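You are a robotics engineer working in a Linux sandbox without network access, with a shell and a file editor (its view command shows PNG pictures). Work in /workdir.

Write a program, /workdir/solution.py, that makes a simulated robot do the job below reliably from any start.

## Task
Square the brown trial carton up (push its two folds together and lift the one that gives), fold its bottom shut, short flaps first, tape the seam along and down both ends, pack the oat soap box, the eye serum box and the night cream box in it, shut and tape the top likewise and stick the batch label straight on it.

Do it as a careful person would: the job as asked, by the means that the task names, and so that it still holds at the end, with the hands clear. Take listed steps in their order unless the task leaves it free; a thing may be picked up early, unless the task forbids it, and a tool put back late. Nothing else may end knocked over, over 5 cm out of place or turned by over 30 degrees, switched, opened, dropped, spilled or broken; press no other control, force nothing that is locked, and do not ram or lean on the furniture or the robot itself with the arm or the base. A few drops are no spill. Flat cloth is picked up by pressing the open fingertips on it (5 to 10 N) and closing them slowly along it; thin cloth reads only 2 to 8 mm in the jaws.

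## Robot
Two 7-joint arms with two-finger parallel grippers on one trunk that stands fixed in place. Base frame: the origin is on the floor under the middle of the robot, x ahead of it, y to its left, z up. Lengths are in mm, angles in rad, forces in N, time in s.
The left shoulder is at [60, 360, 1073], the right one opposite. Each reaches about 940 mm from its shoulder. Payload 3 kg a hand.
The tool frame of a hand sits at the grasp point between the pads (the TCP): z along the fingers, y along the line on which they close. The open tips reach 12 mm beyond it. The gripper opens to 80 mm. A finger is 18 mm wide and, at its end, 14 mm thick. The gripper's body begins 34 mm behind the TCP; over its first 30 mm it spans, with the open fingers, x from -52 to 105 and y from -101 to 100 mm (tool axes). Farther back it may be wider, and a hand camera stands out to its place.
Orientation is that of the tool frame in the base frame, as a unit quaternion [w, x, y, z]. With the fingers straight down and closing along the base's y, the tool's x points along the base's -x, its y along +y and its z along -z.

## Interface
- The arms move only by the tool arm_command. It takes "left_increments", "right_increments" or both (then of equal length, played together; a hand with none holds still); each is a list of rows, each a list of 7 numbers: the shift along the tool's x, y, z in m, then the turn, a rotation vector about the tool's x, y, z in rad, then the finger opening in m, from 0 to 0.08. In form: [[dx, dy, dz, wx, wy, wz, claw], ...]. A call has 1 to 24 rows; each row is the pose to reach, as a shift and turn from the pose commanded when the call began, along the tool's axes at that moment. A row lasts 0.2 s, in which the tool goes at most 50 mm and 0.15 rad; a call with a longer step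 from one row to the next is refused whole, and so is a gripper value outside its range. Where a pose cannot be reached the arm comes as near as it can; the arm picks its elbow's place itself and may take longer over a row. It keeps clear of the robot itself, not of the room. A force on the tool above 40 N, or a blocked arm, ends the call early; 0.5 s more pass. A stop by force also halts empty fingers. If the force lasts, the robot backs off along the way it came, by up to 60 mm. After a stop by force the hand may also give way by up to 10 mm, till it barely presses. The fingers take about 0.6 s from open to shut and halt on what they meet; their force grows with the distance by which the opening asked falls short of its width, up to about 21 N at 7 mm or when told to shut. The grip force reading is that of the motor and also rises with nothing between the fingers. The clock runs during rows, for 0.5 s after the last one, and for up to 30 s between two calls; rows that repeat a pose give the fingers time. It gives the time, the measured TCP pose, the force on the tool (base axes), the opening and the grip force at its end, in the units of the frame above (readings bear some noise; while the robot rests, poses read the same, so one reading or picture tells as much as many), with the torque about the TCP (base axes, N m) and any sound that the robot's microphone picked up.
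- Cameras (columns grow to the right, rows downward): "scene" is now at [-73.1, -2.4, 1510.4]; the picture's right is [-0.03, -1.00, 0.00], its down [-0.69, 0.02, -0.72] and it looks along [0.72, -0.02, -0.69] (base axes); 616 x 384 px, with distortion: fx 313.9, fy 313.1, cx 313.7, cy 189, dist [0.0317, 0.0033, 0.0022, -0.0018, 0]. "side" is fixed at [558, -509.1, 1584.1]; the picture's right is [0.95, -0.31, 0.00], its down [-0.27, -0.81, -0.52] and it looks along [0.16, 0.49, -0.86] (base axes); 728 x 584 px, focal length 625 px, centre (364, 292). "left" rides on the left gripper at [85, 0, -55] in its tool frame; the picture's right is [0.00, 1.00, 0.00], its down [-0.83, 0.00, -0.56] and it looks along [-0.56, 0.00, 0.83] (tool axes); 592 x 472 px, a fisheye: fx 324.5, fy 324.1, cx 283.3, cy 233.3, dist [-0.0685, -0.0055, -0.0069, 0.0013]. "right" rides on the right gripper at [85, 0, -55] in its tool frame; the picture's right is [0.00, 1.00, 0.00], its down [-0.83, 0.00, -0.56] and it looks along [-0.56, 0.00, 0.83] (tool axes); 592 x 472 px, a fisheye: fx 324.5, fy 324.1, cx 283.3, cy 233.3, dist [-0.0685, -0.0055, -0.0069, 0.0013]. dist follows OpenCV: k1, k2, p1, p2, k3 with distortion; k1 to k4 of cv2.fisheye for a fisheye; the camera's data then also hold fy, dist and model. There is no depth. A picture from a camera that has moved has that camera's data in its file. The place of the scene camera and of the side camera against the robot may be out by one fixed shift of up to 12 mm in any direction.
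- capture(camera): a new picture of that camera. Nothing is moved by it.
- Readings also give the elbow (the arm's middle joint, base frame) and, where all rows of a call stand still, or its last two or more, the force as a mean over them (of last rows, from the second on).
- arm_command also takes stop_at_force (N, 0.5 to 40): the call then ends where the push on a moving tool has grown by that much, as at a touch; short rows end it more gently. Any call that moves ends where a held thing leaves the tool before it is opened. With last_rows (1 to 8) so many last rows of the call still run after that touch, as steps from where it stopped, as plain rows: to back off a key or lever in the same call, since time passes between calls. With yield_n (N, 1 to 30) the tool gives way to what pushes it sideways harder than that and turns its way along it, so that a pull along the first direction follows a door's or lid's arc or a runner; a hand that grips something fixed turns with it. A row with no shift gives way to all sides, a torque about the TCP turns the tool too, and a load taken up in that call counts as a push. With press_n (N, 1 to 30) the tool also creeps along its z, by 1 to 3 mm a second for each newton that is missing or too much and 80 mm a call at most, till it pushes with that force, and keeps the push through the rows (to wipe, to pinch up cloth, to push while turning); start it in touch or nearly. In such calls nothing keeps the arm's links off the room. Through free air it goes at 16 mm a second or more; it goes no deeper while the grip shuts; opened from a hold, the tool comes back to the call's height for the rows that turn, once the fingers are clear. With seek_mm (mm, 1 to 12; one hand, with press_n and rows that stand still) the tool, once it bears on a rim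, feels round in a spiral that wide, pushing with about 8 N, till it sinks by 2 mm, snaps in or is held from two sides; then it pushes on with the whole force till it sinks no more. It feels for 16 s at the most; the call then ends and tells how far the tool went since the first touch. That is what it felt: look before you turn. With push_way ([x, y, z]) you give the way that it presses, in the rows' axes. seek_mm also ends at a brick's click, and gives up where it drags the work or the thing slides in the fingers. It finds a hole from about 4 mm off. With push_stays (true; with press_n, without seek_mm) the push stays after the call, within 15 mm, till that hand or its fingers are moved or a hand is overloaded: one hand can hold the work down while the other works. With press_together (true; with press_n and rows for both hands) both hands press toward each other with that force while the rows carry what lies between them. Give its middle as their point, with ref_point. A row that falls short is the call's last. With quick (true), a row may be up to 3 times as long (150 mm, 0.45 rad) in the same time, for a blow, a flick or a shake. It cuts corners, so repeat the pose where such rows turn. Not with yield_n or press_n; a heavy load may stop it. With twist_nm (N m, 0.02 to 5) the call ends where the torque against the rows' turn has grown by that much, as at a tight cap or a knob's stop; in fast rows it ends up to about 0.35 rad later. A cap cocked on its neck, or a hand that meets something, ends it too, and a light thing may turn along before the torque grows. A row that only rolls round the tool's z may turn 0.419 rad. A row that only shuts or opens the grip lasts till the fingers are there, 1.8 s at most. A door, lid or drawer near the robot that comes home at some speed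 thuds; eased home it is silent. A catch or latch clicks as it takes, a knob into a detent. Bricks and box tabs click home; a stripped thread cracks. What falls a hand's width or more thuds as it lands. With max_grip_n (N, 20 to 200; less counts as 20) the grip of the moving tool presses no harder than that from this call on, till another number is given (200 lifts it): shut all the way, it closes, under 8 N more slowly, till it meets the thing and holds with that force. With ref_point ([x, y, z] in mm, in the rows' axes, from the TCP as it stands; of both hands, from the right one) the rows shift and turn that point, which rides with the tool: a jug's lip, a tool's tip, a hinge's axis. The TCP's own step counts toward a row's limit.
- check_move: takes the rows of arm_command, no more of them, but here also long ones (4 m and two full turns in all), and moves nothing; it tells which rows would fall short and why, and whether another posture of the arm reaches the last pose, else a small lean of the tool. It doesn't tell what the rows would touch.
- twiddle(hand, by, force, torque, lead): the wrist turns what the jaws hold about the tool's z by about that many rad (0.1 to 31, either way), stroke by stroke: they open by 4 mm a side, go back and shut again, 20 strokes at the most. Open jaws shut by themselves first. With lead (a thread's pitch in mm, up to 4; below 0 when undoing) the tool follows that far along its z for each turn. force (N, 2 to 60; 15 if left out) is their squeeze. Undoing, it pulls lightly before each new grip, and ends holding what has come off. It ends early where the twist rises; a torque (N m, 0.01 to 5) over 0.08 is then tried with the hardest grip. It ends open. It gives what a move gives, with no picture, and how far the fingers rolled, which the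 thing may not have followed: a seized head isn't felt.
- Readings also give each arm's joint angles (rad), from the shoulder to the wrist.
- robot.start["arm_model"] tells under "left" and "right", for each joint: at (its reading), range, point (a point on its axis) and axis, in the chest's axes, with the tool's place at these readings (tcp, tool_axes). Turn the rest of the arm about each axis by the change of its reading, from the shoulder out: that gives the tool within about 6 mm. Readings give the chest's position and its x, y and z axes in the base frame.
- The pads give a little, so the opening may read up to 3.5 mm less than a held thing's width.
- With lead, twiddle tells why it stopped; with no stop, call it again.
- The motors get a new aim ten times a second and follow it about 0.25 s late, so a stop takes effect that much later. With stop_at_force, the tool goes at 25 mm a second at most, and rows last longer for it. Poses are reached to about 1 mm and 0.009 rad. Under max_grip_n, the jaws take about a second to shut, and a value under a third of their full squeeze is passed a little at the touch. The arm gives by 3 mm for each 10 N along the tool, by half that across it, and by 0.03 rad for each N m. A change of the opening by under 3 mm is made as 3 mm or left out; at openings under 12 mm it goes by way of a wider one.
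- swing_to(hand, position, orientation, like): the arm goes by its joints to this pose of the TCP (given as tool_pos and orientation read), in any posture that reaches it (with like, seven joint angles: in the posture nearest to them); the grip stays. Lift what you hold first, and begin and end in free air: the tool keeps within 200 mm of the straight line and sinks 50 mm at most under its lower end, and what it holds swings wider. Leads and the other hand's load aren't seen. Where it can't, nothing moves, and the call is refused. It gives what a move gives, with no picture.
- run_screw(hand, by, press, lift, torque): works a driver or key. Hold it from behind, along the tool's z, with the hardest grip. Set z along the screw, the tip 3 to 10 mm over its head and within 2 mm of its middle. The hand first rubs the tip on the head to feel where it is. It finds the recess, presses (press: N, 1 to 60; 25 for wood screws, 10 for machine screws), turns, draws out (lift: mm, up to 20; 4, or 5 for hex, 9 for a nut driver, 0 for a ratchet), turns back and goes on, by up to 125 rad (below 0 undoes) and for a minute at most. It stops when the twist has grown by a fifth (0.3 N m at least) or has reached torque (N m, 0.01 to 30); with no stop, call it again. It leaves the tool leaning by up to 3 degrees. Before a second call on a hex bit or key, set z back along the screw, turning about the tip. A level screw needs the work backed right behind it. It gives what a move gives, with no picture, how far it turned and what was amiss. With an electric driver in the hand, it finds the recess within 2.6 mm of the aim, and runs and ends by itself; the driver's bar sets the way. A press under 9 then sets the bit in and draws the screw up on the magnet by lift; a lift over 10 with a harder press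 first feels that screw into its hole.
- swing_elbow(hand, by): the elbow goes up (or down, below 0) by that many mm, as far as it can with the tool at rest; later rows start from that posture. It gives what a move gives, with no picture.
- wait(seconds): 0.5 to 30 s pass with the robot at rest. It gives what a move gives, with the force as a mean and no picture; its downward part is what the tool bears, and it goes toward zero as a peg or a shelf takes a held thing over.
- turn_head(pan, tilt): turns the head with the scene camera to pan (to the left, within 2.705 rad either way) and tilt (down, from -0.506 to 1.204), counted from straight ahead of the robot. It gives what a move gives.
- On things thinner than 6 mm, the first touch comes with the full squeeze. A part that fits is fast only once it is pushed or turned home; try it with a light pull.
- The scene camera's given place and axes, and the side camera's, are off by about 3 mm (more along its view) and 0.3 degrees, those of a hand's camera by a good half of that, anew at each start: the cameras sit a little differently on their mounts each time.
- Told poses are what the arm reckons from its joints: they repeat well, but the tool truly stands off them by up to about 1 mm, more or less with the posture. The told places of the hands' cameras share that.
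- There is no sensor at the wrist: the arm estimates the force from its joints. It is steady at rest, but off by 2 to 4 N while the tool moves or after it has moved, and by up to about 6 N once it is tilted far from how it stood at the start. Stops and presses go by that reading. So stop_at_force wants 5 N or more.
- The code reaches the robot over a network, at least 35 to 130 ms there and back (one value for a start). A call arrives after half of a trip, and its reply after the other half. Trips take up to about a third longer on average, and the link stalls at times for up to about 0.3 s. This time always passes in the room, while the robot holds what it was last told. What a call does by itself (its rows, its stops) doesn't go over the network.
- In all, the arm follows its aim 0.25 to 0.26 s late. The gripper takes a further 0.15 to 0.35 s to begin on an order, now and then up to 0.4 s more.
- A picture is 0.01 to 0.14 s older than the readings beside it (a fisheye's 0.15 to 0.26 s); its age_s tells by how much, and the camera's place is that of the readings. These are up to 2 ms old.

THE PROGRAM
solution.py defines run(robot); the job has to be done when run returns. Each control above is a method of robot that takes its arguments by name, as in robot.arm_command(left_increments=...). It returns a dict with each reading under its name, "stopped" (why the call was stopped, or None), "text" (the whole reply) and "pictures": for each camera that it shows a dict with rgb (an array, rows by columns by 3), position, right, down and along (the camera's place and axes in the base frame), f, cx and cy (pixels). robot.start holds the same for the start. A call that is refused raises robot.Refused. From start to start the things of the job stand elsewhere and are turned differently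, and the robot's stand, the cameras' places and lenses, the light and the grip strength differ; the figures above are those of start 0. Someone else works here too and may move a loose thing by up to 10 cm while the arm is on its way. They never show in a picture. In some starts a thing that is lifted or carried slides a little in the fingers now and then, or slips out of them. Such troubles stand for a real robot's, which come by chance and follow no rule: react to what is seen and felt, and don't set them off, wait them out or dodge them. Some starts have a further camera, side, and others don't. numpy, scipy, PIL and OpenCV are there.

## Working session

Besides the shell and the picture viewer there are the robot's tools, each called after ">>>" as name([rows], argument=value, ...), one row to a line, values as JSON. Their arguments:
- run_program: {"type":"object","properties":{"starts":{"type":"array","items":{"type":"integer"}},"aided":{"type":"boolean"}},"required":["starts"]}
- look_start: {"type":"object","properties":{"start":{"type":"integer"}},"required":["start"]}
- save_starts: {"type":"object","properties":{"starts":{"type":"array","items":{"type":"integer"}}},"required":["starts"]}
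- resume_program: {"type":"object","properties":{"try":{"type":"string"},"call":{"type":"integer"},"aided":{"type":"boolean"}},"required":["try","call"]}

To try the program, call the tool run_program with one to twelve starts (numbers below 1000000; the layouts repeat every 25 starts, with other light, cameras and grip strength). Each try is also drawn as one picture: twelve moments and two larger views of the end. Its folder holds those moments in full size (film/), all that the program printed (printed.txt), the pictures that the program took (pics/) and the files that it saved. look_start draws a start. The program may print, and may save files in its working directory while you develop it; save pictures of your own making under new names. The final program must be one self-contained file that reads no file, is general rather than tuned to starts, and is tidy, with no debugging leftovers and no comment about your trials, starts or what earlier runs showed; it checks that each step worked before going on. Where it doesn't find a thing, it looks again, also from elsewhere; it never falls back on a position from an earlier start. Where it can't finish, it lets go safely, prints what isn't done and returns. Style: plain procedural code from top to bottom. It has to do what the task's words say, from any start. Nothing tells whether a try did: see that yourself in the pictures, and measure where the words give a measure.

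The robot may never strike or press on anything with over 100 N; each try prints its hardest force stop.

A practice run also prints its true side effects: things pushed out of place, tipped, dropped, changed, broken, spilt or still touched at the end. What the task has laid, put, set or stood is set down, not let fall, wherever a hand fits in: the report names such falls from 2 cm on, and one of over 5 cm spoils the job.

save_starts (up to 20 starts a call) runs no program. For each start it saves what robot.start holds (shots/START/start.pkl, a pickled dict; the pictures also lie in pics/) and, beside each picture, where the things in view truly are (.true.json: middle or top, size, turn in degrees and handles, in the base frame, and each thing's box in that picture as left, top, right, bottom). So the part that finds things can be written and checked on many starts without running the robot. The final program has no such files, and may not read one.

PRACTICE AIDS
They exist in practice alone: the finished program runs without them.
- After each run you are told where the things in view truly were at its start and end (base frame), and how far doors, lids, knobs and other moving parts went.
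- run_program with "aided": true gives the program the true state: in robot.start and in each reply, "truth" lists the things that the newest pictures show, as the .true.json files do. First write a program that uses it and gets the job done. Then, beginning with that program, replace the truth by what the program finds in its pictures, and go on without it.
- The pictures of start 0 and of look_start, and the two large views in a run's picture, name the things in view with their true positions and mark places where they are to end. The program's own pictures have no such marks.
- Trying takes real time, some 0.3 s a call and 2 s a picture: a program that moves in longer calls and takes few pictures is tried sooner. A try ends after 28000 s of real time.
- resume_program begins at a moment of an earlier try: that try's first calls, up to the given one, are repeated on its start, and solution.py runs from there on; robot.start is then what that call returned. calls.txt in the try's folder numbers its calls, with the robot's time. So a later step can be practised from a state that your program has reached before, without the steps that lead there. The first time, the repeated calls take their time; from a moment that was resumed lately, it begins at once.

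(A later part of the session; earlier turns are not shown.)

```bash
cd /workdir; awk '/STEP 2/{f=1} f' runs/083_start104/log.txt | cut -c1-200; head -3 runs/083_start104/log.txt; sed -n 78,97p runs/083_start104/joints.txt | cut -c1-170;  grep -h -A3 "^> tack_flaps" runs/083_*/log.txt | grep -o "droop.*" | tr '\n' ' '
```

```text
STEP 2 square the carton @67 t=111
> fetch_carton @67 t=111
    flat (array([687.2, 225.7, 730. ]), np.float64(77.16613780880205))
    T  @73 bb=0 bt=0 bw=178 fb=0 ft=0 lb=0 lt=0 lw=2 rb=-0 rw=2 | mid [686. 226. 736.] az 75.8 | inside [661.0, 310.0, 808.0] y-104 tNone
    [flat] @77 l [704.8 303.7 754.9] e[0. 0. 0.] F[ 0.   0.  -0.2] g50.0
    [flat] @77 r [658.8  99.4 754.7] e[ 0.6  0.5 -0. ] F[1.2 0.  0.8] g50.0
    [dragged] @79 l [701.3  54.  754.3] e[1.3 1.  3.4] F[1.1 4.  5.7] g50.2
    [dragged] @79 r [ 700.6 -155.7  755. ] e[0.6 1.3 4.3] F[1.1 3.5 6.9] g50.2
    flat (array([699.8, -25.3, 730. ]), np.float64(89.00756473496476))
    T  @85 bb=0 bt=0 bw=178 fb=0 ft=0 lb=0 lt=0 lw=2 rb=-0 rt=-0 rw=2 | mid [699.5 -25.5 736. ] az 88.2 | inside [657.0, 51.0, 808.0] y-92 tNone
> pop_open @85 t=148
    [table] @89 l [704.2 185.  742.3] e[0. 0. 0.] F[ 1.7  0.3 -0.8] g44.0
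    [table] @89 r [ 696.3 -235.4  743.2] e[ 0.2 -0.  -0. ] F[0.5 0.1 1.3] g44.0
    [in] @90 l [704.2 165.7 742.3] e[ 0.4  1.7 -0.5] F[ 1.9  4.4 -0.4] g44.0
    [in] @90 r [ 696.4 -222.3  745.3] e[ 0.  -1.9 -0.4] F[ 1.  -5.6 -1.1] g44.0
    [pressed] @92 l [706.  176.9 742.5] e[ 2.2 12.9 -0.3] F[ 3.  24.5  2. ] g44.0
    [pressed] @92 r [ 698.2 -210.4  745.4] e[0. 0. 0.] F[  0.1 -25.5   0.2] g44.0
    [lift] @93 l [706.1 178.4 742.3] e[ 2.3 14.4 -0.5] F[ 1.8 27.2  2. ] g44.0
    [lift] @93 r [ 698.  -206.4  771.8] e[0. 0. 0.] F[  0.6 -26.2   2.1] g44.0
    [lift] @94 l [705.8 178.4 742.2] e[ 2.  14.4 -0.6] F[ 1.9 27.5  2.8] g44.0
    [lift] @94 r [ 698.8 -198.1  800.4] e[0. 0. 0.] F[  0.  -27.4   7.3] g44.0
    [lift] @95 l [704.7 170.1 742.5] e[ 0.9  6.1 -0.3] F[ 2.  12.9  0.2] g44.0
    [lift] @95 r [ 698.  -197.1  820.5] e[0. 0. 0.] F[ 0.2 -9.8  1.6] g44.0
    [lift] @96 l [704.3 168.3 742.3] e[ 0.5  4.3 -0.5] F[0.9 9.2 0.3] g44.0
    [lift] @96 r [ 697.8 -184.8  841. ] e[0. 0. 0.] F[ 1.1 -6.3  2. ] g44.0
   !! 97 stopped in row 7 (right hand): the force on the tool passed its limit at 40 N (the readings are from after the stop); the commanded pose is now the me
    TROUBLE square_carton a move was stopped (stopped in row 7 (right hand): the force on the tool passed its limit at 40 N (the readings are from after the stop); the commanded pose is now the measur
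   ** 99 heard: thud
    fit [706.3  47.7  84.8  19.7] 0.973
    T  @110 lb=-1 | inside [666.0, 117.0, 808.0] y-96 tNone
> bend_square @110 t=204
    [flap] @114 l [591.3 133.6 747.2] e[-0.2  0.6  8.5] F[ 1.1 -1.6 21.7] g0.0
    [125] @119 l [591.3 133.7 747.4] e[-0.2  0.7  8.7] F[ 1.3 -1.9 22.6] g0.0
    [125] @119 r [708.7  76.  853.4] e[-0.1  0.1 -0.3] F[ 1.3 -0.7 -0.4] g44.0
    [128] @120 r [709.6  82.1 848.2] e[ 0.2  0.  -0.3] F[ 1.5  0.1 -0.8] g44.0
    [130] @121 r [710.1  85.4 845.2] e[ 0.4 -0.3 -0. ] F[ 1.1 -0.2 -1.1] g44.0
    [132] @122 r [710.7  88.9 841.6] e[ 0.7 -0.3 -0.2] F[ 0.3 -0.2 -0.5] g44.0
    [134] @123 r [710.8  92.1 838. ] e[ 0.5 -0.5 -0.3] F[ 1.3 -0.9 -1.4] g44.0
    [136] @124 r [710.6  95.7 834.9] e[-0.  -0.1  0.3] F[ 0.2 -0.6 -0.5] g44.0
    [138] @125 r [710.6  98.2 830.2] e[-0.3 -0.8 -0.7] F[ 0.6 -0.5 -2.1] g44.0
    [140] @126 r [711.5 101.4 827. ] e[ 0.3 -0.6  0. ] F[ 1.4 -0.8 -2.2] g44.0
    [142] @127 r [711.7 104.4 823. ] e[ 0.3 -0.5  0. ] F[ 1.2 -0.2 -2.4] g44.0
    [144] @128 r [712.2 107.2 818.3] e[ 0.5 -0.5 -0.5] F[ 1.9 -0.2 -1.1] g44.0
    fit [710.6  44.8  81.8  20.5] 0.983
    T  @137 lb=-1 | inside [675.0, 116.0, 809.0] y-98 tNone
    TROUBLE square_carton the carton does not stay square 137
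    fit [710.7  44.1  82.   18.8] 0.978
    T  @151 lb=-1 | inside [675.0, 116.0, 809.0] y-98 tNone
> bend_square @151 t=304
   !! 155 ['left hand out of reach, approached as far as the arm can: row 3 (row 3: joint 2, 5 at its end (1 is at the shoulder); short by 5.0 mm and 0.017 rad)']
    TROUBLE square_carton a move was stopped (out of reach) 155
Stopped: a move was stopped (out of reach). Not done: square the carton, turn it bottom up, open out its bottom, fold the bottom shut, tape the bottom, slide the carton clear, turn it upright, open ou
END @163 t=334.5 real=361
STEP 0 find the table @0 t=0
   table 553.0 -365.0
STEP 1 set the boxes aside @5 t=7
95 arm_command [704.7 170.1 742.5] [  6  51  11  94 -15  37 -65] [ 352  313 1211] | [ 698.  -197.1  820.5] [  5  39  11 101 -11  41 -68] [ 320 -324 1267]
96 arm_command [704.3 168.3 742.3] [  6  51  11  94 -15  37 -65] [ 352  312 1211] | [ 697.8 -184.8  841. ] [  5  37  11 101 -10  43 -67] [ 313 -321 1275]
97 arm_command [704.6 170.8 745.1] [ -6  52  22  98  -8  31 -76] [ 357  360 1208] | [ 698.3 -172.3  851.9] [  6  37  12 100 -10  44 -66] [ 311 -318 1278]
98 arm_command [704.5 170.5 745.2] [ -6  52  22  98  -8  31 -76] [ 357  359 1208] | [ 698.2 -172.6  851.9] [  6  37  12 100 -10  44 -66] [ 311 -318 1278]
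99 arm_command [ 703.9  169.4 1010. ] [-12  26  30  98   0  56 -76] [ 266  363 1326] | [ 698.  -171.4  851.9] [  6  37  12 100 -10  44 -66] [ 311 -318 1278]
100 arm_command [ 703.7  169.2 1011.1] [-12  26  30  98   0  56 -76] [ 266  363 1326] | [ 697.9 -171.7  851.7] [  6  37  12 100 -10  44 -66] [ 311 -318 1278]
101 arm_command [ 703.8  169.2 1011. ] [-12  26  30  98   0  56 -76] [ 266  363 1326] | [ 698.3 -171.3 1010. ] [  4  24  14  95  -6  62 -69] [ 260 -325 1329]
102 arm_command [ 519.5  428.5 1080.9] [-26 -15  17 133   5  62 -12] [  64  336 1399] | [ 519.6 -429.5 1080.4] [-10 -15   1 133   0  61  -9] [  61 -359 1400]
103 swing_to [ 520.1  429.7 1079.7] [ -9 -14   1 133   0  61  -9] [  62  359 1400] | [ 519.8 -429.2 1080.3] [-10 -14   1 133   0  61  -9] [  61 -359 1400]
104 swing_to [ 520.1  429.6 1079.9] [ -9 -14   1 133   0  61  -9] [  62  359 1400] | [ 519.9 -430.2 1080.3] [-10 -14   1 133   0  61  -9] [  61 -359 1400]
105 arm_command [ 520.1  429.6 1079.9] [ -9 -14   1 133   0  61  -9] [  62  359 1400] | [ 519.9 -430.1 1080.2] [-10 -14   1 133   0  61  -9] [  61 -359 1400]
106 swing_to [ 520.2  429.6 1079.9] [ -9 -14   1 133   0  61  -9] [  62  359 1400] | [ 519.9 -430.1 1080.2] [-10 -14   1 133   0  61  -9] [  61 -359 1400]
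107 arm_command [ 520.   429.9 1079.9] [ -9 -14   1 133   0  61  -9] [  62  359 1400] | [ 612.  -267.2 1205.1] [  12  -10   -2  115   -4   59 -129] [  85 -357 1399]
108 arm_command [ 520.   429.8 1080. ] [ -9 -14   1 133   0  61  -9] [  62  359 1400] | [ 636.3 -223.6 1218.3] [  16   -7   -2  111   -7   55 -162] [ 104 -350 1396]
109 wait [ 520.   429.8 1079.9] [ -9 -14   1 133   0  61  -9] [  62  359 1400] | [ 636.2 -223.7 1218.3] [  16   -7   -2  111   -7   55 -162] [ 104 -350 1396]
111 arm_command [542.1 137.5 788.1] [-65 -89 118 130 163  23 -66] [ -10   43 1041] | [ 636.2 -223.7 1218.3] [  16   -7   -2  111   -7   55 -162] [ 104 -350 1397]
112 arm_command [591.4 133.2 759.3] [-74 -93 118 120 163  23 -67] [  43   38 1019] | [ 636.2 -223.8 1218.3] [  16   -7   -2  111   -7   55 -162] [ 104 -350 1397]
113 arm_command [591.4 134.1 747.7] [-73 -96 119 119 163  23 -63] [ 38  43 998] | [ 636.2 -223.8 1218.2] [  16   -7   -2  111   -7   55 -162] [ 104 -350 1396]
114 arm_command [591.3 133.6 747.2] [-72 -98 119 119 164  23 -61] [ 34  46 989] | [ 635.7 -223.8 1218.5] [  16   -7   -2  111   -7   55 -162] [ 104 -350 1396]
115 arm_command [591.3 133.6 747.2] [-72 -98 119 119 164  23 -61] [ 33  46 989] | [ 658.1 -192.4 1032. ] [  17   10    0  115  -11   45 -116] [ 188 -320 1371]
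droop 9.1 droop 10.4 droop 10.5 droop 11.1 droop 10.8 droop 11.1 droop 7.9 droop 7.5 droop 10.0 droop 8.3 droop 9.7 droop 8.0 droop 8.0 droop 11.6 droop 11.2 droop 7.9 droop 7.9 droop 11.0 droop 11.8 droop 11.2 droop 8.9 
```

View /workdir/runs/083_start104/film.png

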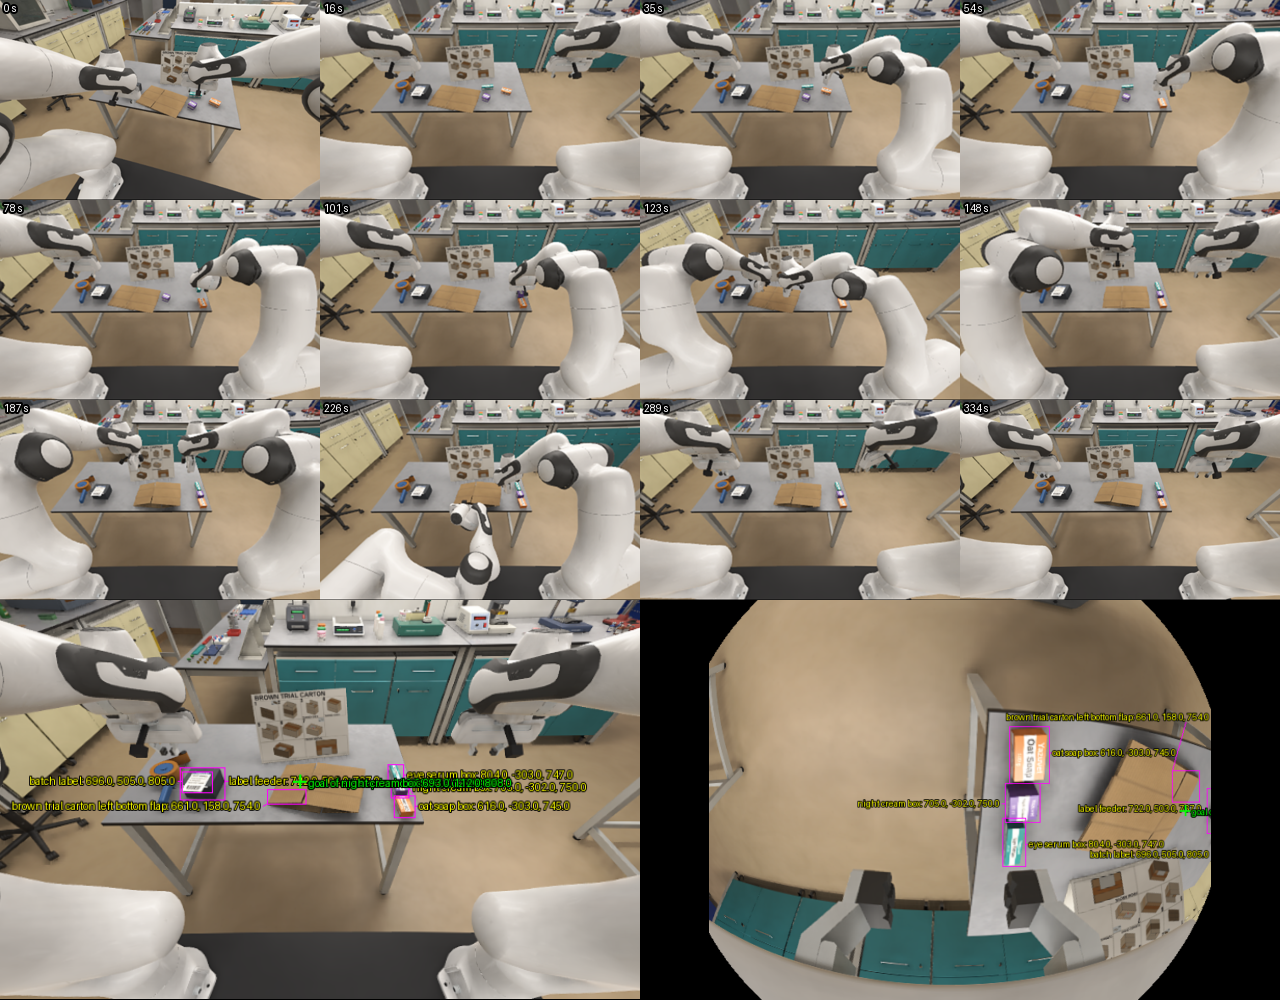

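```bash
cd /workdir/src && wc -l *.py && cat a_motion.py
```

```text
  293 a_motion.py
   52 arms.py
  328 b_vision.py
  154 c_boxes.py
  401 d_erect.py
  283 e_tape.py
    9 ed.py
   59 f_pack.py
  113 g_label.py
   15 lint.py
   21 mk.py
   33 off.py
   98 overlay.py
   86 z_run.py
 1945 total
"""Erects, tapes, packs, shuts and labels a carton with two arms.

Lengths are in mm and angles in degrees, in the base frame. A pose is (position, rotation matrix).
A step that cannot be finished raises RuntimeError; run() then lets go and says what is left.
"""
import itertools
import re

import cv2
import numpy as np
from scipy.spatial.transform import Rotation

HANDS = ("left", "right")
X, Y, UP = np.eye(3)
TABLE = 730.0
TIP = 12.6                        # from the TCP to the ends of the fingers
LENGTH, WIDTH = 223.0, 153.0      # the carton, from the middle of a wall to that of the opposite one
WALL, FLAP, CARD = 101.0, 75.0, 3.0
END = (LENGTH + CARD) / 2         # from its middle to the outside of an end wall
FLAT = 372.0                      # the flat carton, from fold to fold
FEEDER_TOP = TABLE + 75
ROLLER = np.array([-191.5, -32.5, -15.4])      # the tape gun's roller, from the hand that holds it, in the gun's axes
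COCKED = 7.5                      # that hand's lean on the handle, whose end so rests against it under the gun's weight
SAG = 1.5                         # how far the gun's weight turns that hand when the gun is level
LEG = 44.0                        # how far the roller runs down each end wall
LABEL_OUT = 33.0                  # from the seam to the middle of the label
BOXES = {"oat soap box": ("orange", (80.0, 52.0, 30.0)),
         "eye serum box": ("teal", (100.0, 34.0, 34.0)),
         "night cream box": ("purple", (52.0, 52.0, 40.0))}
# How a box is packed: its side of the seam, how far from the seam its middle and the TCP go, the tilt of the hand
# and the height at which its foot is let go.
STOWED = {"oat soap box": (1, 32.0, 24.0, -30.0, TABLE + 4),
          "night cream box": (-1, 45.0, 28.0, -27.0, TABLE + 9),
          "eye serum box": (1, 20.0, 20.0, -30.0, TABLE + 43)}
PARKED = {"oat soap box": 65.0, "night cream box": 155.0, "eye serum box": 255.0}      # from the table's front edge
SLANT = 39.0                           # the azimuth of the seam while the flaps are folded and taped
BOTTOM_UP, UPRIGHT = 907.5, 834.0      # the height of the long flaps' hinges as the carton stands
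OPEN, SPREAD, FOLDED, SHUT = (0, 0), (-41, 0), (44, 90), (90, 90)      # how far the long and short flaps are bent in
ELBOW_OUT = [-1.9, 0.83, 1.97, 2.27, -0.77, 1.36, 0.45]      # joint angles of an arm at rest
ELBOW_UP = [-0.15, -0.24, 0.0, 2.32, 0.0, 1.07, -0.15]

S = {}                            # the robot, its last reply, the poses and openings last asked, what is known


# ---------------------------------------------------------------- geometry

def vec(*numbers):
    return np.array(numbers, float)


def unit(v):
    return np.asarray(v, float) / np.linalg.norm(v)


def sin(degrees):
    return np.sin(np.radians(degrees))


def cos(degrees):
    return np.cos(np.radians(degrees))


def wrap(degrees, period=360.0):
    return (degrees + period / 2) % period - period / 2


def heading(degrees):
    return vec(cos(degrees), sin(degrees), 0)


def azimuth(v):
    return np.degrees(np.arctan2(v[1], v[0]))


def level(p, z):
    return vec(p[0], p[1], z)


def turned(axis, degrees):
    return Rotation.from_rotvec(unit(axis) * np.radians(degrees)).as_matrix()


def axes(z, x):
    """Tool orientation with the fingers along z and the camera on the side of x."""
    z = unit(z)
    x = unit(x - z * np.dot(x, z))
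    return np.column_stack([x, np.cross(z, x), z])


def facing(way, tilt=0.0):
    """Fingers down and the camera toward the azimuth way; the wrist leans that way by tilt."""
    return axes(-UP * cos(tilt) - heading(way) * sin(tilt), heading(way))


def by_tip(p, r):
    """The pose that has the ends of the fingers at p."""
    return p - TIP * r[:, 2], r


def shoulder(hand):
    return S["chest"] + vec(60, 360 if hand == "left" else -360, 0)


def in_reach(hand, pose):
    back = shoulder(hand) - (pose[0] - 207 * pose[1][:, 2])
    along = back @ pose[1][:, 2]
    return np.hypot(along, np.sqrt(back @ back - along ** 2) - 88) < 703


def roll_of(hand, pose):
    """How far the wrist is rolled from the middle of its range."""
    lean = Rotation.align_vectors([-UP], [pose[1][:, 2]])[0].as_matrix()
    middle = azimuth(pose[0] - shoulder(hand)) + (135 if hand == "left" else 225)
    return wrap(azimuth(lean @ pose[1][:, 0]) - middle), middle, Rotation.from_matrix(lean.T).as_rotvec()


def can_take(hand, pose):
    return in_reach(hand, pose) and abs(roll_of(hand, pose)[0]) < 155


def drawn_back(pose, by):
    return pose[0] - by * pose[1][:, 2], pose[1]


def drawn_in(hand, pose):
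    """The pose itself, or the first one toward the shoulder, at the same height, that the arm reaches."""
    while not in_reach(hand, pose):
        pose = pose[0] + 5 * unit((shoulder(hand) - pose[0]) * [1, 1, 0]), pose[1]
    return pose


def lattice(x0, x1, y0, y1, z0, z1):
    lines = [np.linspace(a, b, 2 + int(abs(b - a) / 14)) for a, b in ((x0, x1), (y0, y1), (z0, z1))]
    return np.stack(np.meshgrid(*lines), -1).reshape(-1, 3)


def hand_points(pose, opening):
    """Points that fill a hand: its body, the block behind it, the camera, the flange and the fingers."""
    parts = [(-20, 20, -101, 101, -105, -34), (-53, -30, -16, 16, -82, -44), (76, 111, -13, 13, -80, -48),
             (-44, 44, -44, 44, -150, -110)]
    for side in (-1, 1):
        parts += [(-9, 9, side * opening / 2, side * (opening / 2 + 14), -8, TIP),
                  (-9, 9, side * opening / 2, side * (opening / 2 + 27), -34, -15)]
    return pose[0] + np.vstack([lattice(*part) for part in parts]) @ pose[1].T


def room(points, blocks):
    """How far points stay from upright blocks, each given as (middle of its foot, azimuth, size)."""
    return min([(np.abs((points - p - UP * size[2] / 2) @ turned(UP, yaw)) - vec(*size) / 2).max(1).min()
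                for p, yaw, size in blocks], default=np.inf)


# ---------------------------------------------------------------- moving

def measured(hand):
    w, x, y, z = S["last"][hand + "_orientation"]
    return vec(*S["last"][hand + "_tool_pos"]), Rotation.from_quat([x, y, z, w]).as_matrix()


def force(hand):
    return vec(*S["last"][hand + "_wrist_force"])


def gap(hand):
    return S["last"][hand + "_finger_gap"]


def need(good, trouble):
    if not good:
        raise RuntimeError(trouble)


def blend(a, b, t):
    turn = Rotation.from_matrix(a[1].T @ b[1]).as_rotvec()
    return a[0] + (b[0] - a[0]) * t, a[1] @ Rotation.from_rotvec(turn * t).as_matrix()


def rows_for(paths, step, turn):
    """Cuts each hand's list of poses into the same number of short steps."""
    dense = {hand: [] for hand in paths}
    at = {hand: S["aim"][hand] for hand in paths}
    for k in range(max(map(len, paths.values()))):
        goal = {hand: path[min(k, len(path) - 1)] for hand, path in paths.items()}
        count = max(max(np.linalg.norm(goal[hand][0] - at[hand][0]) / step,
                        Rotation.from_matrix(at[hand][1].T @ goal[hand][1]).magnitude() / turn) for hand in paths)
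        count = max(1, int(np.ceil(count - 1e-6)))
        for hand in paths:
            dense[hand] += [blend(at[hand], goal[hand], (i + 1) / count) for i in range(count)]
        at = goal
    return dense


def attempt(paths, step=40.0, turn=0.13, claw=None, **options):
    """Moves hands through lists of poses, in step with each other. Returns why they stopped early, or None."""
    if claw is not None:
        S["claw"].update({hand: float(np.clip(claw, 0, 80)) for hand in paths})
    dense = rows_for(paths, step, turn)
    for first in range(0, len(next(iter(dense.values()))), 24):
        part = {hand: [S["aim"][hand]] + poses[first:first + 24] for hand, poses in dense.items()}
        rows = {hand + "_increments": [
            [*map(float, poses[0][1].T @ (p - poses[0][0]) / 1000),
             *map(float, Rotation.from_matrix(poses[0][1].T @ r).as_rotvec()), S["claw"][hand] / 1000]
            for p, r in poses[1:]] for hand, poses in part.items()}
        S["last"] = S["robot"].arm_command(**rows, **options)
        S["sounds"] += re.findall(r"\w+", " ".join(re.findall(r"heard:(.*)", S["last"]["text"])))
        why = S["last"]["stopped"] or ("out of reach" if "out of reach" in S["last"]["text"] else None)
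        for hand, poses in part.items():
            if why and "lies on the row's line" in why:
                row = int(re.search(r"row (\d+)", why).group(1))
                near = poses[max(0, row - 3):row + 1]
                fine = [blend(a, b, t) for a, b in zip(near, near[1:]) for t in np.linspace(0, 1, 41)]
                S["aim"][hand] = min(fine, key=lambda pose: np.linalg.norm(pose[0] - measured(hand)[0]))
            else:
                S["aim"][hand] = measured(hand) if why or "press_n" in options else poses[-1]
        if why:
            for hand in HANDS:
                if hand not in paths and "force" in why:
                    S["aim"][hand] = measured(hand)
            return why
    return None


def follow(paths, **options):
    why = attempt(paths, **options)
    need(why is None, f"a move was stopped ({why})")


def move(hand, p=None, r=None, **options):
    aim = S["aim"][hand]
    follow({hand: [(aim[0] if p is None else p, aim[1] if r is None else r)]}, **options)


def shift(hand, by, **options):
    move(hand, S["aim"][hand][0] + by, **options)


def both(pairs, **options):
    """Moves the two hands through a list of (left pose, right pose)."""
    follow({"left": [pair[0] for pair in pairs], "right": [pair[1] for pair in pairs]}, **options)


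def feel(hand, p, newtons=6.0):
    """Moves slowly toward p. Tells whether the hand met something on the way."""
    why = attempt({hand: [(p, S["aim"][hand][1])]}, step=5, stop_at_force=newtons)
    need(why is None or "force" in why, f"a move was stopped ({why})")
    return why is not None


def pause(seconds):
    S["last"] = S["robot"].wait(seconds=seconds)


def route(hand, pose, height):
    """Poses that lead up to a height, across and down to a pose, rolling the wrist the way that it can go."""
    start = S["aim"][hand]
    ends = [(level(p, max(p[2], height)), r) for p, r in (start, pose)]
    (roll0, middle0, lean0), (roll1, middle1, lean1) = roll_of(hand, ends[0]), roll_of(hand, ends[1])
    way0, way1 = middle0 + roll0, middle1 + roll1
    across = [(ends[0][0] + (ends[1][0] - ends[0][0]) * t,
               Rotation.from_rotvec(lean0 + (lean1 - lean0) * t).as_matrix() @ facing(way0 + (way1 - way0) * t))
              for t in (0.25, 0.5, 0.75)]
    return [*[drawn_in(hand, stop) for stop in (ends[0], *across, ends[1])], pose]


def swing(hand, pose, posture=ELBOW_UP):
    """Takes a hand to a pose by the joints of its arm, which comes to a posture."""
    x, y, z, w = map(float, Rotation.from_matrix(pose[1]).as_quat())
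    S["last"] = S["robot"].swing_to(hand=hand, position=pose[0].tolist(), orientation=[w, x, y, z], like=posture)
    S["aim"][hand] = pose


def travel(hand, pose, height, **options):
    """Follows the route to a pose; where a joint comes to its end on the way, the arm swings over from high up."""
    why = attempt({hand: route(hand, pose, height)}, **options)
    if why == "out of reach":
        start, end = [drawn_in(hand, (level(p, max(p[2], 1080)), r)) for p, r in (S["aim"][hand], pose)]
        attempt({hand: [start]}, **options)
        swing(hand, end)
        why = attempt({hand: [pose]}, **options)
    need(why is None, f"a move was stopped ({why})")


def travel_both(pair, height, **options):
    follow({hand: route(hand, pose, height) for hand, pose in zip(HANDS, pair)}, **options)


def rest(*hands, posture=ELBOW_UP):
    """Takes hands out of the way and brings their arms back to the same posture each time."""
    poses = {hand: (vec(520, 430 if hand == "left" else -430, 1080), facing(180)) for hand in hands}
    why = attempt({hand: route(hand, pose, 1050) for hand, pose in poses.items()})
    need(why in (None, "out of reach"), f"a move was stopped ({why})")
    for hand, pose in poses.items():
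        swing(hand, pose, posture)
```

```bash
cd /workdir/src && cat d_erect.py
```

```text
# ---------------------------------------------------------------- squaring the carton

def find_flat(near=None):
    """Looks for the flat carton with the left hand: where it is expected, where the head sees it, elsewhere."""
    for near in [near, "head", *[vec(700, y, TABLE) for y in (250, 50)]]:
        if isinstance(near, str):
            rest("left")
            near = (locate_flat(snapshot("scene")) or [None])[0]
        flat = None if near is None else locate_flat(look_down("left", near + vec(-40, 60, 0), 1060))
        if flat:
            print("    flat", flat); said()  #DEV
            return flat
    raise RuntimeError("the flat carton was not found")


def on_flat(hand, middle, yaw, z):
    """The pose that has a hand's fingertips on its half of the flat carton."""
    out, way = (80, yaw) if hand == "left" else (130, yaw + 180)
    return level(middle + out * heading(way), z), facing(way)


def drag_flat(hands, middle, yaw, goal, goal_yaw):
    """Presses fingertips on the flat carton and draws it over the table. Tells whether they met it."""
    follow({hand: route(hand, on_flat(hand, middle, yaw, TABLE + 100), 900) for hand in hands}, claw=50)
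    follow({hand: [on_flat(hand, middle, yaw, TABLE + 45)] for hand in hands}, step=15)
    met = all(feel(hand, on_flat(hand, middle, yaw, TABLE + 15)[0]) for hand in hands)
    show("flat")  #DEV
    if met:
        low = {hand: S["aim"][hand][0][2] - 4 for hand in hands}
        follow({hand: [on_flat(hand, middle + (goal - middle) * t, yaw + (goal_yaw - yaw) * t, low[hand])
                       for t in np.linspace(0, 1, 6)] for hand in hands}, step=12, turn=0.05)
        show("dragged")  #DEV
    follow({hand: [(level(S["aim"][hand][0], TABLE + 100), S["aim"][hand][1])] for hand in hands}, step=20)
    if "right" in hands:
        rest("right")
    return met


def fetch_carton():
    """Drags the flat carton to where both hands reach its folds."""
    goal = vec(max(700, S["front"] + 134), max(S["edge"] + 338, -120), TABLE)
    middle, yaw = find_flat()
    for k in range(5):
        if abs(middle[0] - goal[0]) < 8 + k and abs(middle[1] - goal[1]) < 14 + k and abs(yaw - 90) < 4 + k:
            S["flat"] = middle, yaw
            return
        if in_reach("right", on_flat("right", middle + 15 * X, yaw, TABLE + 10)):
            hands, end = HANDS, (goal, 90.0)
        else:
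            hands, end = ["left"], (vec(goal[0], min(middle[1] - 50, 140), TABLE), yaw)
        middle, yaw = find_flat(end[0] if drag_flat(hands, middle, yaw, *end) else middle)
    raise RuntimeError("the flat carton could not be drawn into place")


def squeeze(way, inward, up, newtons, step):
    """Moves the right hand while it pushes along a way."""
    p, r = S["aim"]["right"]
    follow({"right": [(p + inward * way + up * UP, r)] * (1 if up else 8)}, step=step, press_n=newtons,
           push_way=[float(v) for v in r.T @ way])


def on_right_wall(angle):
    """The pose in which the right fingertips bear the right wall at an angle."""
    corner, yaw, _ = S["tube"]
    r, out = facing(yaw + 180, max(0.0, angle - 90) / 2), -heading(yaw)
    wall = out * cos(angle) + UP * sin(angle)
    return corner + LENGTH * out + WIDTH * wall - 14 * (UP if angle < 90 else wall) - r @ vec(-9, 0, TIP), r


def on_left_fold(angle):
    """The pose in which the left fingertips back the left fold and the hand leans clear of the rising wall."""
    corner, yaw, _ = S["tube"]
    tilt = np.clip(angle - 38, 0, 25)
    r, high = facing(yaw, tilt), 18 * sin(tilt) + 1.5
    return corner + high * (UP - heading(yaw) * cos(angle) / sin(angle)) - r @ vec(-9, 0, TIP), r


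def pop_open():
    """Pushes the two folds together and lifts the right one, which gives."""
    middle, yaw = S["flat"]
    way = heading(yaw)

    def apart():
        return (measured("left")[0] - measured("right")[0]) @ way
    outside = [(level(middle + (FLAT / 2 + 24) * heading(side), TABLE + 40), facing(side)) for side in (yaw, yaw + 180)]
    travel_both([(p + 60 * UP, r) for p, r in outside], 900, claw=44)
    both([outside], step=15)
    for hand, (p, _) in zip(HANDS, outside):
        need(feel(hand, level(p, TABLE + 5), 5) and measured(hand)[0][2] < TABLE + 17, "no room beside the carton")
    show("table")  #DEV
    (left, r), (right, s) = S["aim"]["left"], S["aim"]["right"]
    both([((left - 21 * way + 0.5 * UP, r), (right + 15 * way + 2.5 * UP, s))], step=4)
    show("in")  #DEV
    for newtons in (14, 28):
        squeeze(way, 0, 0, newtons, 2)
    show("pressed"); peek()  #DEV
    need(abs(apart() - FLAT - 18) < 12, "the folds are not between the hands")
    for stage in ((0, 26, 28, 2), (4, 26, 28, 2), (8, 21, 12, 3), (8, 21, 12, 3)):
        squeeze(way, *stage)
        show("lift"); peek()  #DEV
    need(apart() < FLAT - 4, "the carton did not open")
    S["tube"] = middle + ((measured("left")[0] - middle) @ way - 11) * way, yaw, 25.0
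    both([(on_left_fold(angle), on_right_wall(angle)) for angle in range(44, 67, 4)], step=8)
    pause(4)
    show("held"); peek()  #DEV
    follow({"right": [on_right_wall(angle) for angle in range(60, 15, -5)]}, step=12)
    show("let"); peek()  #DEV
    shift("right", -15 * way)
    shift("left", 25 * way + 10 * UP, step=10)
    print("    tube", S["tube"]); peek()  #DEV


def bend_square():
    """Holds the carton by its lowest flap and bends the walls past upright, so that they spring back square."""
    corner, yaw, angle = S["tube"]
    near, r = heading(yaw + 90), facing(yaw + 90, 56)
    hold = by_tip(corner + (WALL / 2 + FLAP - 14) * near - 110 * heading(yaw) + 22 * UP, r)[0]
    travel("left", (hold + 50 * near + 30 * UP, r), 920, claw=0)
    follow({"left": [(hold + 25 * near, r), (hold, r)]}, step=10)
    need(feel("left", hold - 22 * UP), "the lowest flap was not met")
    shift("left", -9 * UP, step=3)
    show("flap", "left"); peek()  #DEV
    follow({"right": [on_right_wall(a) for a in np.arange(angle - 5, 126, 5)]}, step=8)
    show("125"); peek()  #DEV
    idle = force("right")
    for most in range(128, 146, 2):
        follow({"right": [on_right_wall(most)]}, step=4)
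        show(f"{most}", "right")  #DEV
        if np.linalg.norm(force("right") - idle) > 7:
            break
    peek()  #DEV
    pause(10)
    follow({"right": [on_right_wall(a) for a in np.arange(most, 74, -5)]}, step=15)
    S["tube"] = corner, yaw, 90.0
    peek("let")  #DEV
    follow({"left": [(hold, r), (hold + 50 * near + 10 * UP, r)]}, step=10)
    shift("right", 80 * UP - 30 * heading(yaw))
    peek("free")  #DEV


def tube_shows():
    """Looks down on the opened carton and its right wall, and notes its place and the angle of its end walls."""
    corner, yaw, angle = S["tube"]
    middle = corner - (LENGTH + WIDTH * cos(angle)) / 2 * heading(yaw)
    rest("left")
    for eye in (level(middle - 200 * heading(yaw), 1300), level(middle - 240 * heading(yaw), 1340)):
        found, share = fit_carton(look_from("right", eye), lying_tube, (*middle[:2], yaw, angle))
        said()  #DEV
        if share > 0.95:
            middle, yaw, angle = vec(*found[:2], TABLE), *found[2:]
            S["tube"] = middle + (LENGTH + WIDTH * cos(angle) + 2) / 2 * heading(yaw), yaw, angle
            S["carton"] = middle, yaw
            return True
    return False


def square_carton():
    if not ("tube" in S and tube_shows() and S["tube"][2] > 15):
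        fetch_carton()
        pop_open()
    bend_square()
    need(tube_shows() and abs(S["tube"][2] - 90) < 10, "the carton does not stay square")


# ---------------------------------------------------------------- turning and placing the carton

def clasping(pinch, yaw, roll, half):
    """The poses in which the open fingertips of the two hands are on the end walls."""
    axis = heading(yaw)
    down = turned(axis, roll) @ -UP
    slant = 14 * min(1.0, 1.42 * cos(roll))
    return [by_tip(pinch + side * axis * (half + 9 * sin(slant)),
                   axes(down * sin(slant) - side * axis * cos(slant), -down)) for side in (1, -1)]


def span():
    """Half the distance between the fingertips of the two hands."""
    left, right = [p + TIP * r[:, 2] for p, r in map(measured, HANDS)]
    return np.linalg.norm(left - right) / 2


def tumble(middle, yaw, offset, roll, goal):
    """Takes the carton by its end walls and gives it a quarter turn, its top going away from the robot.

    middle and goal are the middle of its walls before and after; the hands take it at an offset from there.
    """
    pinch, end = middle + turned(UP, yaw - 90) @ offset, goal + turned(Y, 90) @ offset
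    travel_both(clasping(pinch + 50 * UP, yaw, roll, 150), 1060, claw=50)
    both([clasping(pinch, yaw, roll, 135)], step=15)
    both([clasping(pinch, yaw, roll, 109.5)], step=5)
    half = span() - 9 * abs(S["aim"]["left"][1][:, 2] @ turned(heading(yaw), roll) @ UP)
    show(f"clasp {half:.1f}")  #DEV
    need(111 < half < 116, "the carton is not between the hands")
    half -= 3.6
    both([clasping(pinch + 20 * UP, yaw, roll, half)], step=8)
    both([clasping(pinch + (end - pinch) * t + UP * (20 + 55 * sin(180 * t)), yaw + (90 - yaw) * t, roll + 90 * t, half)
          for t in np.linspace(0.1, 1, 10)], step=12, turn=0.08)
    show("turned"); peek()  #DEV
    both([clasping(end, 90, roll + 90, half)], step=5)
    show("down")  #DEV
    both([clasping(end, 90, roll + 90, 135)], step=8)
    both([clasping(end + 60 * UP, 90, roll + 90, 150), clasping(level(end, 1060), 90, 0, 200)])


def carton_shows(*shapes):
    """Looks down on the carton with the right hand and notes its place. Returns the shape that it has, or None.

    A shape is a function that gives the carton's corners, with the values that it takes after x, y and yaw.
    """
    middle, yaw = S["carton"]
    for eye in (level(middle, 1300), level(middle - 60 * Y, 1330)):
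        picture = look_from("right", eye)
        fits = [fit_carton(picture, lambda x, y, yaw: corners(x, y, yaw, *more), (*middle[:2], yaw))
                for corners, *more in shapes]
        said()  #DEV
        best = np.argmax([share - min(np.linalg.norm(found[:2] - middle[:2]), 30) / 1000 for found, share in fits])
        (x, y, found_yaw), share = fits[best]
        if share > 0.94:
            S["carton"] = vec(x, y, TABLE), found_yaw
            return shapes[best]
    return None


def find_carton(hinge, *bends):
    """Finds the standing carton. Returns which of these bends its upper flaps have."""
    shape = carton_shows(*[(standing_carton, hinge, *bend) for bend in bends])
    need(shape, "the carton does not stand as it should")
    return shape[2:]


def quarter_turn(before, after, height, offset, roll, goal):
    """Turns the carton from the shape before to the shape after.

    The hands set it down more exactly than the camera sees it, so the difference corrects later pictures.
    """
    for _ in range(3):
        try:
            tumble(level(S["carton"][0], height), S["carton"][1], offset, roll, goal)
            S["carton"] = level(goal, TABLE), 90.0
        except RuntimeError:
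            stand_back()
        rest("left")
        shape = carton_shows(before, after)
        need(shape, "the carton has fallen out of the hands")
        if shape == after:
            error = S["carton"][0] - level(goal, TABLE)
            if np.linalg.norm(error) < 7:
                S["camera error"] = S["camera error"] + error / 2 @ S["aim"]["right"][1]
                S["carton"] = S["carton"][0] - error / 2, S["carton"][1]
            return
    raise RuntimeError("the carton could not be turned")


def turn_bottom_up():
    goal = vec(705, S["carton"][0][1], BOTTOM_UP - 52)
    quarter_turn((lying_tube, 90), (standing_carton, BOTTOM_UP, *OPEN), TABLE + 78.5, vec(-20, 0, 40), -35, goal)


def turn_upright():
    place = open_place(360, 360)
    quarter_turn((standing_carton, BOTTOM_UP, *SHUT), (lying_carton,), BOTTOM_UP - 51.5, vec(-40, 0, 10), -35,
                 level(place, TABLE + 78.5))
    quarter_turn((lying_carton,), (standing_carton, UPRIGHT, *OPEN), TABLE + 78.5, vec(-25, 0, 40), -65,
                 level(place, UPRIGHT - 51.5))


def work_place():
    return vec(np.clip(S["front"] + 100, 655, 697), 55, TABLE)


def open_place(least=380, most=520):
    """Where the carton has room for a hand at each end, between the parked boxes and the label feeder."""
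    return vec(705, S["edge"] + np.clip(-S["edge"], least + 15, most + 15), TABLE)


def slide_by_flap(goal, yaw, turn, out, top):
    """Takes the carton by an upright flap, out from its middle at an angle to the seam, and slides it."""
    def on_flap(middle, way, z):
        return level(middle + heading(way + turn) * out, z), facing(way + turn + 90)
    middle, way = S["carton"]
    travel("right", on_flap(middle, way, top + 30), top + 80, claw=44)
    need(not feel("right", on_flap(middle, way, top - 7)[0]), "the flap was not where it seemed")
    move("right", claw=0)
    show("flap", "right")  #DEV
    need(gap("right") > 0.7, "the flap was missed")
    follow({"right": [on_flap(middle + (goal - middle) * t, way + (yaw - way) * t, top - 6.5)
                      for t in np.linspace(0.1, 1, 10)]}, step=10, turn=0.06)
    move("right", claw=44)
    shift("right", 50 * UP, step=20)


def facing_tips(turn, out, z, carton=None):
    """Poses with the two hands' fingertips opposite each other, out from the carton's middle.

    With turn 0 they are on the line of the seam, with turn 90 across it. The wrists lean apart where the hands
    are close, and together where the far one would be out of reach.
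    """
    middle, yaw = carton or S["carton"]
    tilt = np.interp(out, (46, 58, 87, 132, 152), (12, 10, 3, -4, -12))
    return [by_tip(level(middle + heading(way) * out, z), facing(way, tilt)) for way in (yaw + turn, yaw + turn + 180)]


def slide_by_ends(goal, yaw, top):
    """Takes the carton by its end walls, between the fingers of both hands, and slides it."""
    middle, way = S["carton"]
    rest(*HANDS, posture=ELBOW_OUT)
    travel_both(facing_tips(0, END + 24, top + 40), top + 100, claw=70)
    both([facing_tips(0, END + 24, top - 26)], step=12)
    both([facing_tips(0, END + 7, top - 26)], step=5)
    show("vice")  #DEV
    both([facing_tips(0, END + 7, top - 26, (middle + (goal - middle) * t, way + (yaw - way) * t))
          for t in np.linspace(0.1, 1, 10)], step=10, turn=0.06)
    both([facing_tips(0, END + 24, z, (goal, yaw)) for z in (top - 26, top + 70)], step=15)
    rest(*HANDS)


def stands_at(goal, yaw):
    return np.linalg.norm(S["carton"][0] - goal) < 13 and abs(S["carton"][1] - yaw) < 3.5


def place_carton(hinge, goal, yaw, *bends):
    """Finds the standing carton and slides it to a place and azimuth. Returns which of these bends its flaps have."""
    for _ in range(5):
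        bend = find_carton(hinge, *bends)
        if stands_at(goal, yaw):
            return bend
        if bend == OPEN:
            slide_by_flap(goal, yaw, 90, WIDTH / 2, hinge + FLAP)
        elif bend == SPREAD:
            slide_by_flap(goal, yaw, 180, LENGTH / 2, hinge + FLAP - 4)
        else:
            slide_by_ends(goal, yaw, hinge + 1)
        S["carton"] = goal, yaw
    raise RuntimeError("the carton does not slide into place")


def place_for_work(hinge, *bends):
    return place_carton(hinge, work_place(), SLANT, *bends)


def place_in_the_open(hinge):
    place_carton(hinge, open_place(), 90.0, SHUT)


# ---------------------------------------------------------------- the flaps

def spread_long_flaps(hinge):
    rest(*HANDS, posture=ELBOW_OUT)
    travel_both(facing_tips(90, 100, hinge + 110), hinge + 140, claw=0)
    both([facing_tips(90, 58, hinge + 100), facing_tips(90, 58, hinge + 55)], step=15)
    both([facing_tips(90, 66 + 55 * sin(bend), hinge + 2 + 55 * cos(bend)) for bend in range(0, 81, 10)], step=10)
    pause(2)
    both([facing_tips(90, 110, hinge + 110)])
    rest(*HANDS)


def open_out(hinge):
    """Slides the open carton to where both hands reach all its flaps, and spreads the long ones out of the way."""
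    for _ in range(3):
        if place_for_work(hinge, OPEN, SPREAD) == SPREAD:
            return
        spread_long_flaps(hinge)
    raise RuntimeError("the long flaps do not stay spread")


def fold_short_flaps(hinge):
    """Bends the short flaps far into the carton, so that they spring back level."""
    low = hinge - 4
    travel_both(facing_tips(0, 132, hinge + 100), hinge + 140, claw=0)
    both([facing_tips(0, 130, low + 50)], step=15)
    both([facing_tips(0, 121 - 50 * sin(bend), low + 2 + 50 * cos(bend)) for bend in range(0, 91, 10)], step=10)
    both([facing_tips(0, out, low - deep) for out, deep in ((64, 15), (68, 32), (89, 32))], step=8)
    pause(4)
    show("deep"); peek()  #DEV
    held_up = [measured(hand)[0][2] - S["aim"][hand][0][2] for hand in HANDS]
    both([facing_tips(0, 64, low - 25), facing_tips(0, 64, low + 40), facing_tips(0, 70, hinge + 100)], step=15)
    need(1 < min(held_up) and max(held_up) < 8, "a short flap did not go down under the fingers")


def fold_long_flaps(hinge):
    both([facing_tips(45, 130, hinge + 100), facing_tips(90, 150, hinge + 90)])
    both([facing_tips(90, 152, hinge + 32)], step=15)
    both([facing_tips(90, 100, hinge + 45), facing_tips(90, 58, hinge + 42)], step=10)
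    both([facing_tips(90, 48, hinge + 25), facing_tips(90, 46, hinge + 1)], step=8)
    pause(3)
    show("long"); peek()  #DEV
    both([facing_tips(90, 50, hinge + 70), facing_tips(90, 100, hinge + 130)])


def fold_flaps(hinge):
    for _ in range(3):
        if place_for_work(hinge, SPREAD, FOLDED) == FOLDED:
            S["flaps"] = FOLDED
            return
        rest(*HANDS, posture=ELBOW_OUT)
        fold_short_flaps(hinge)
        fold_long_flaps(hinge)
        rest(*HANDS)
    raise RuntimeError("the flaps do not stay folded")
```

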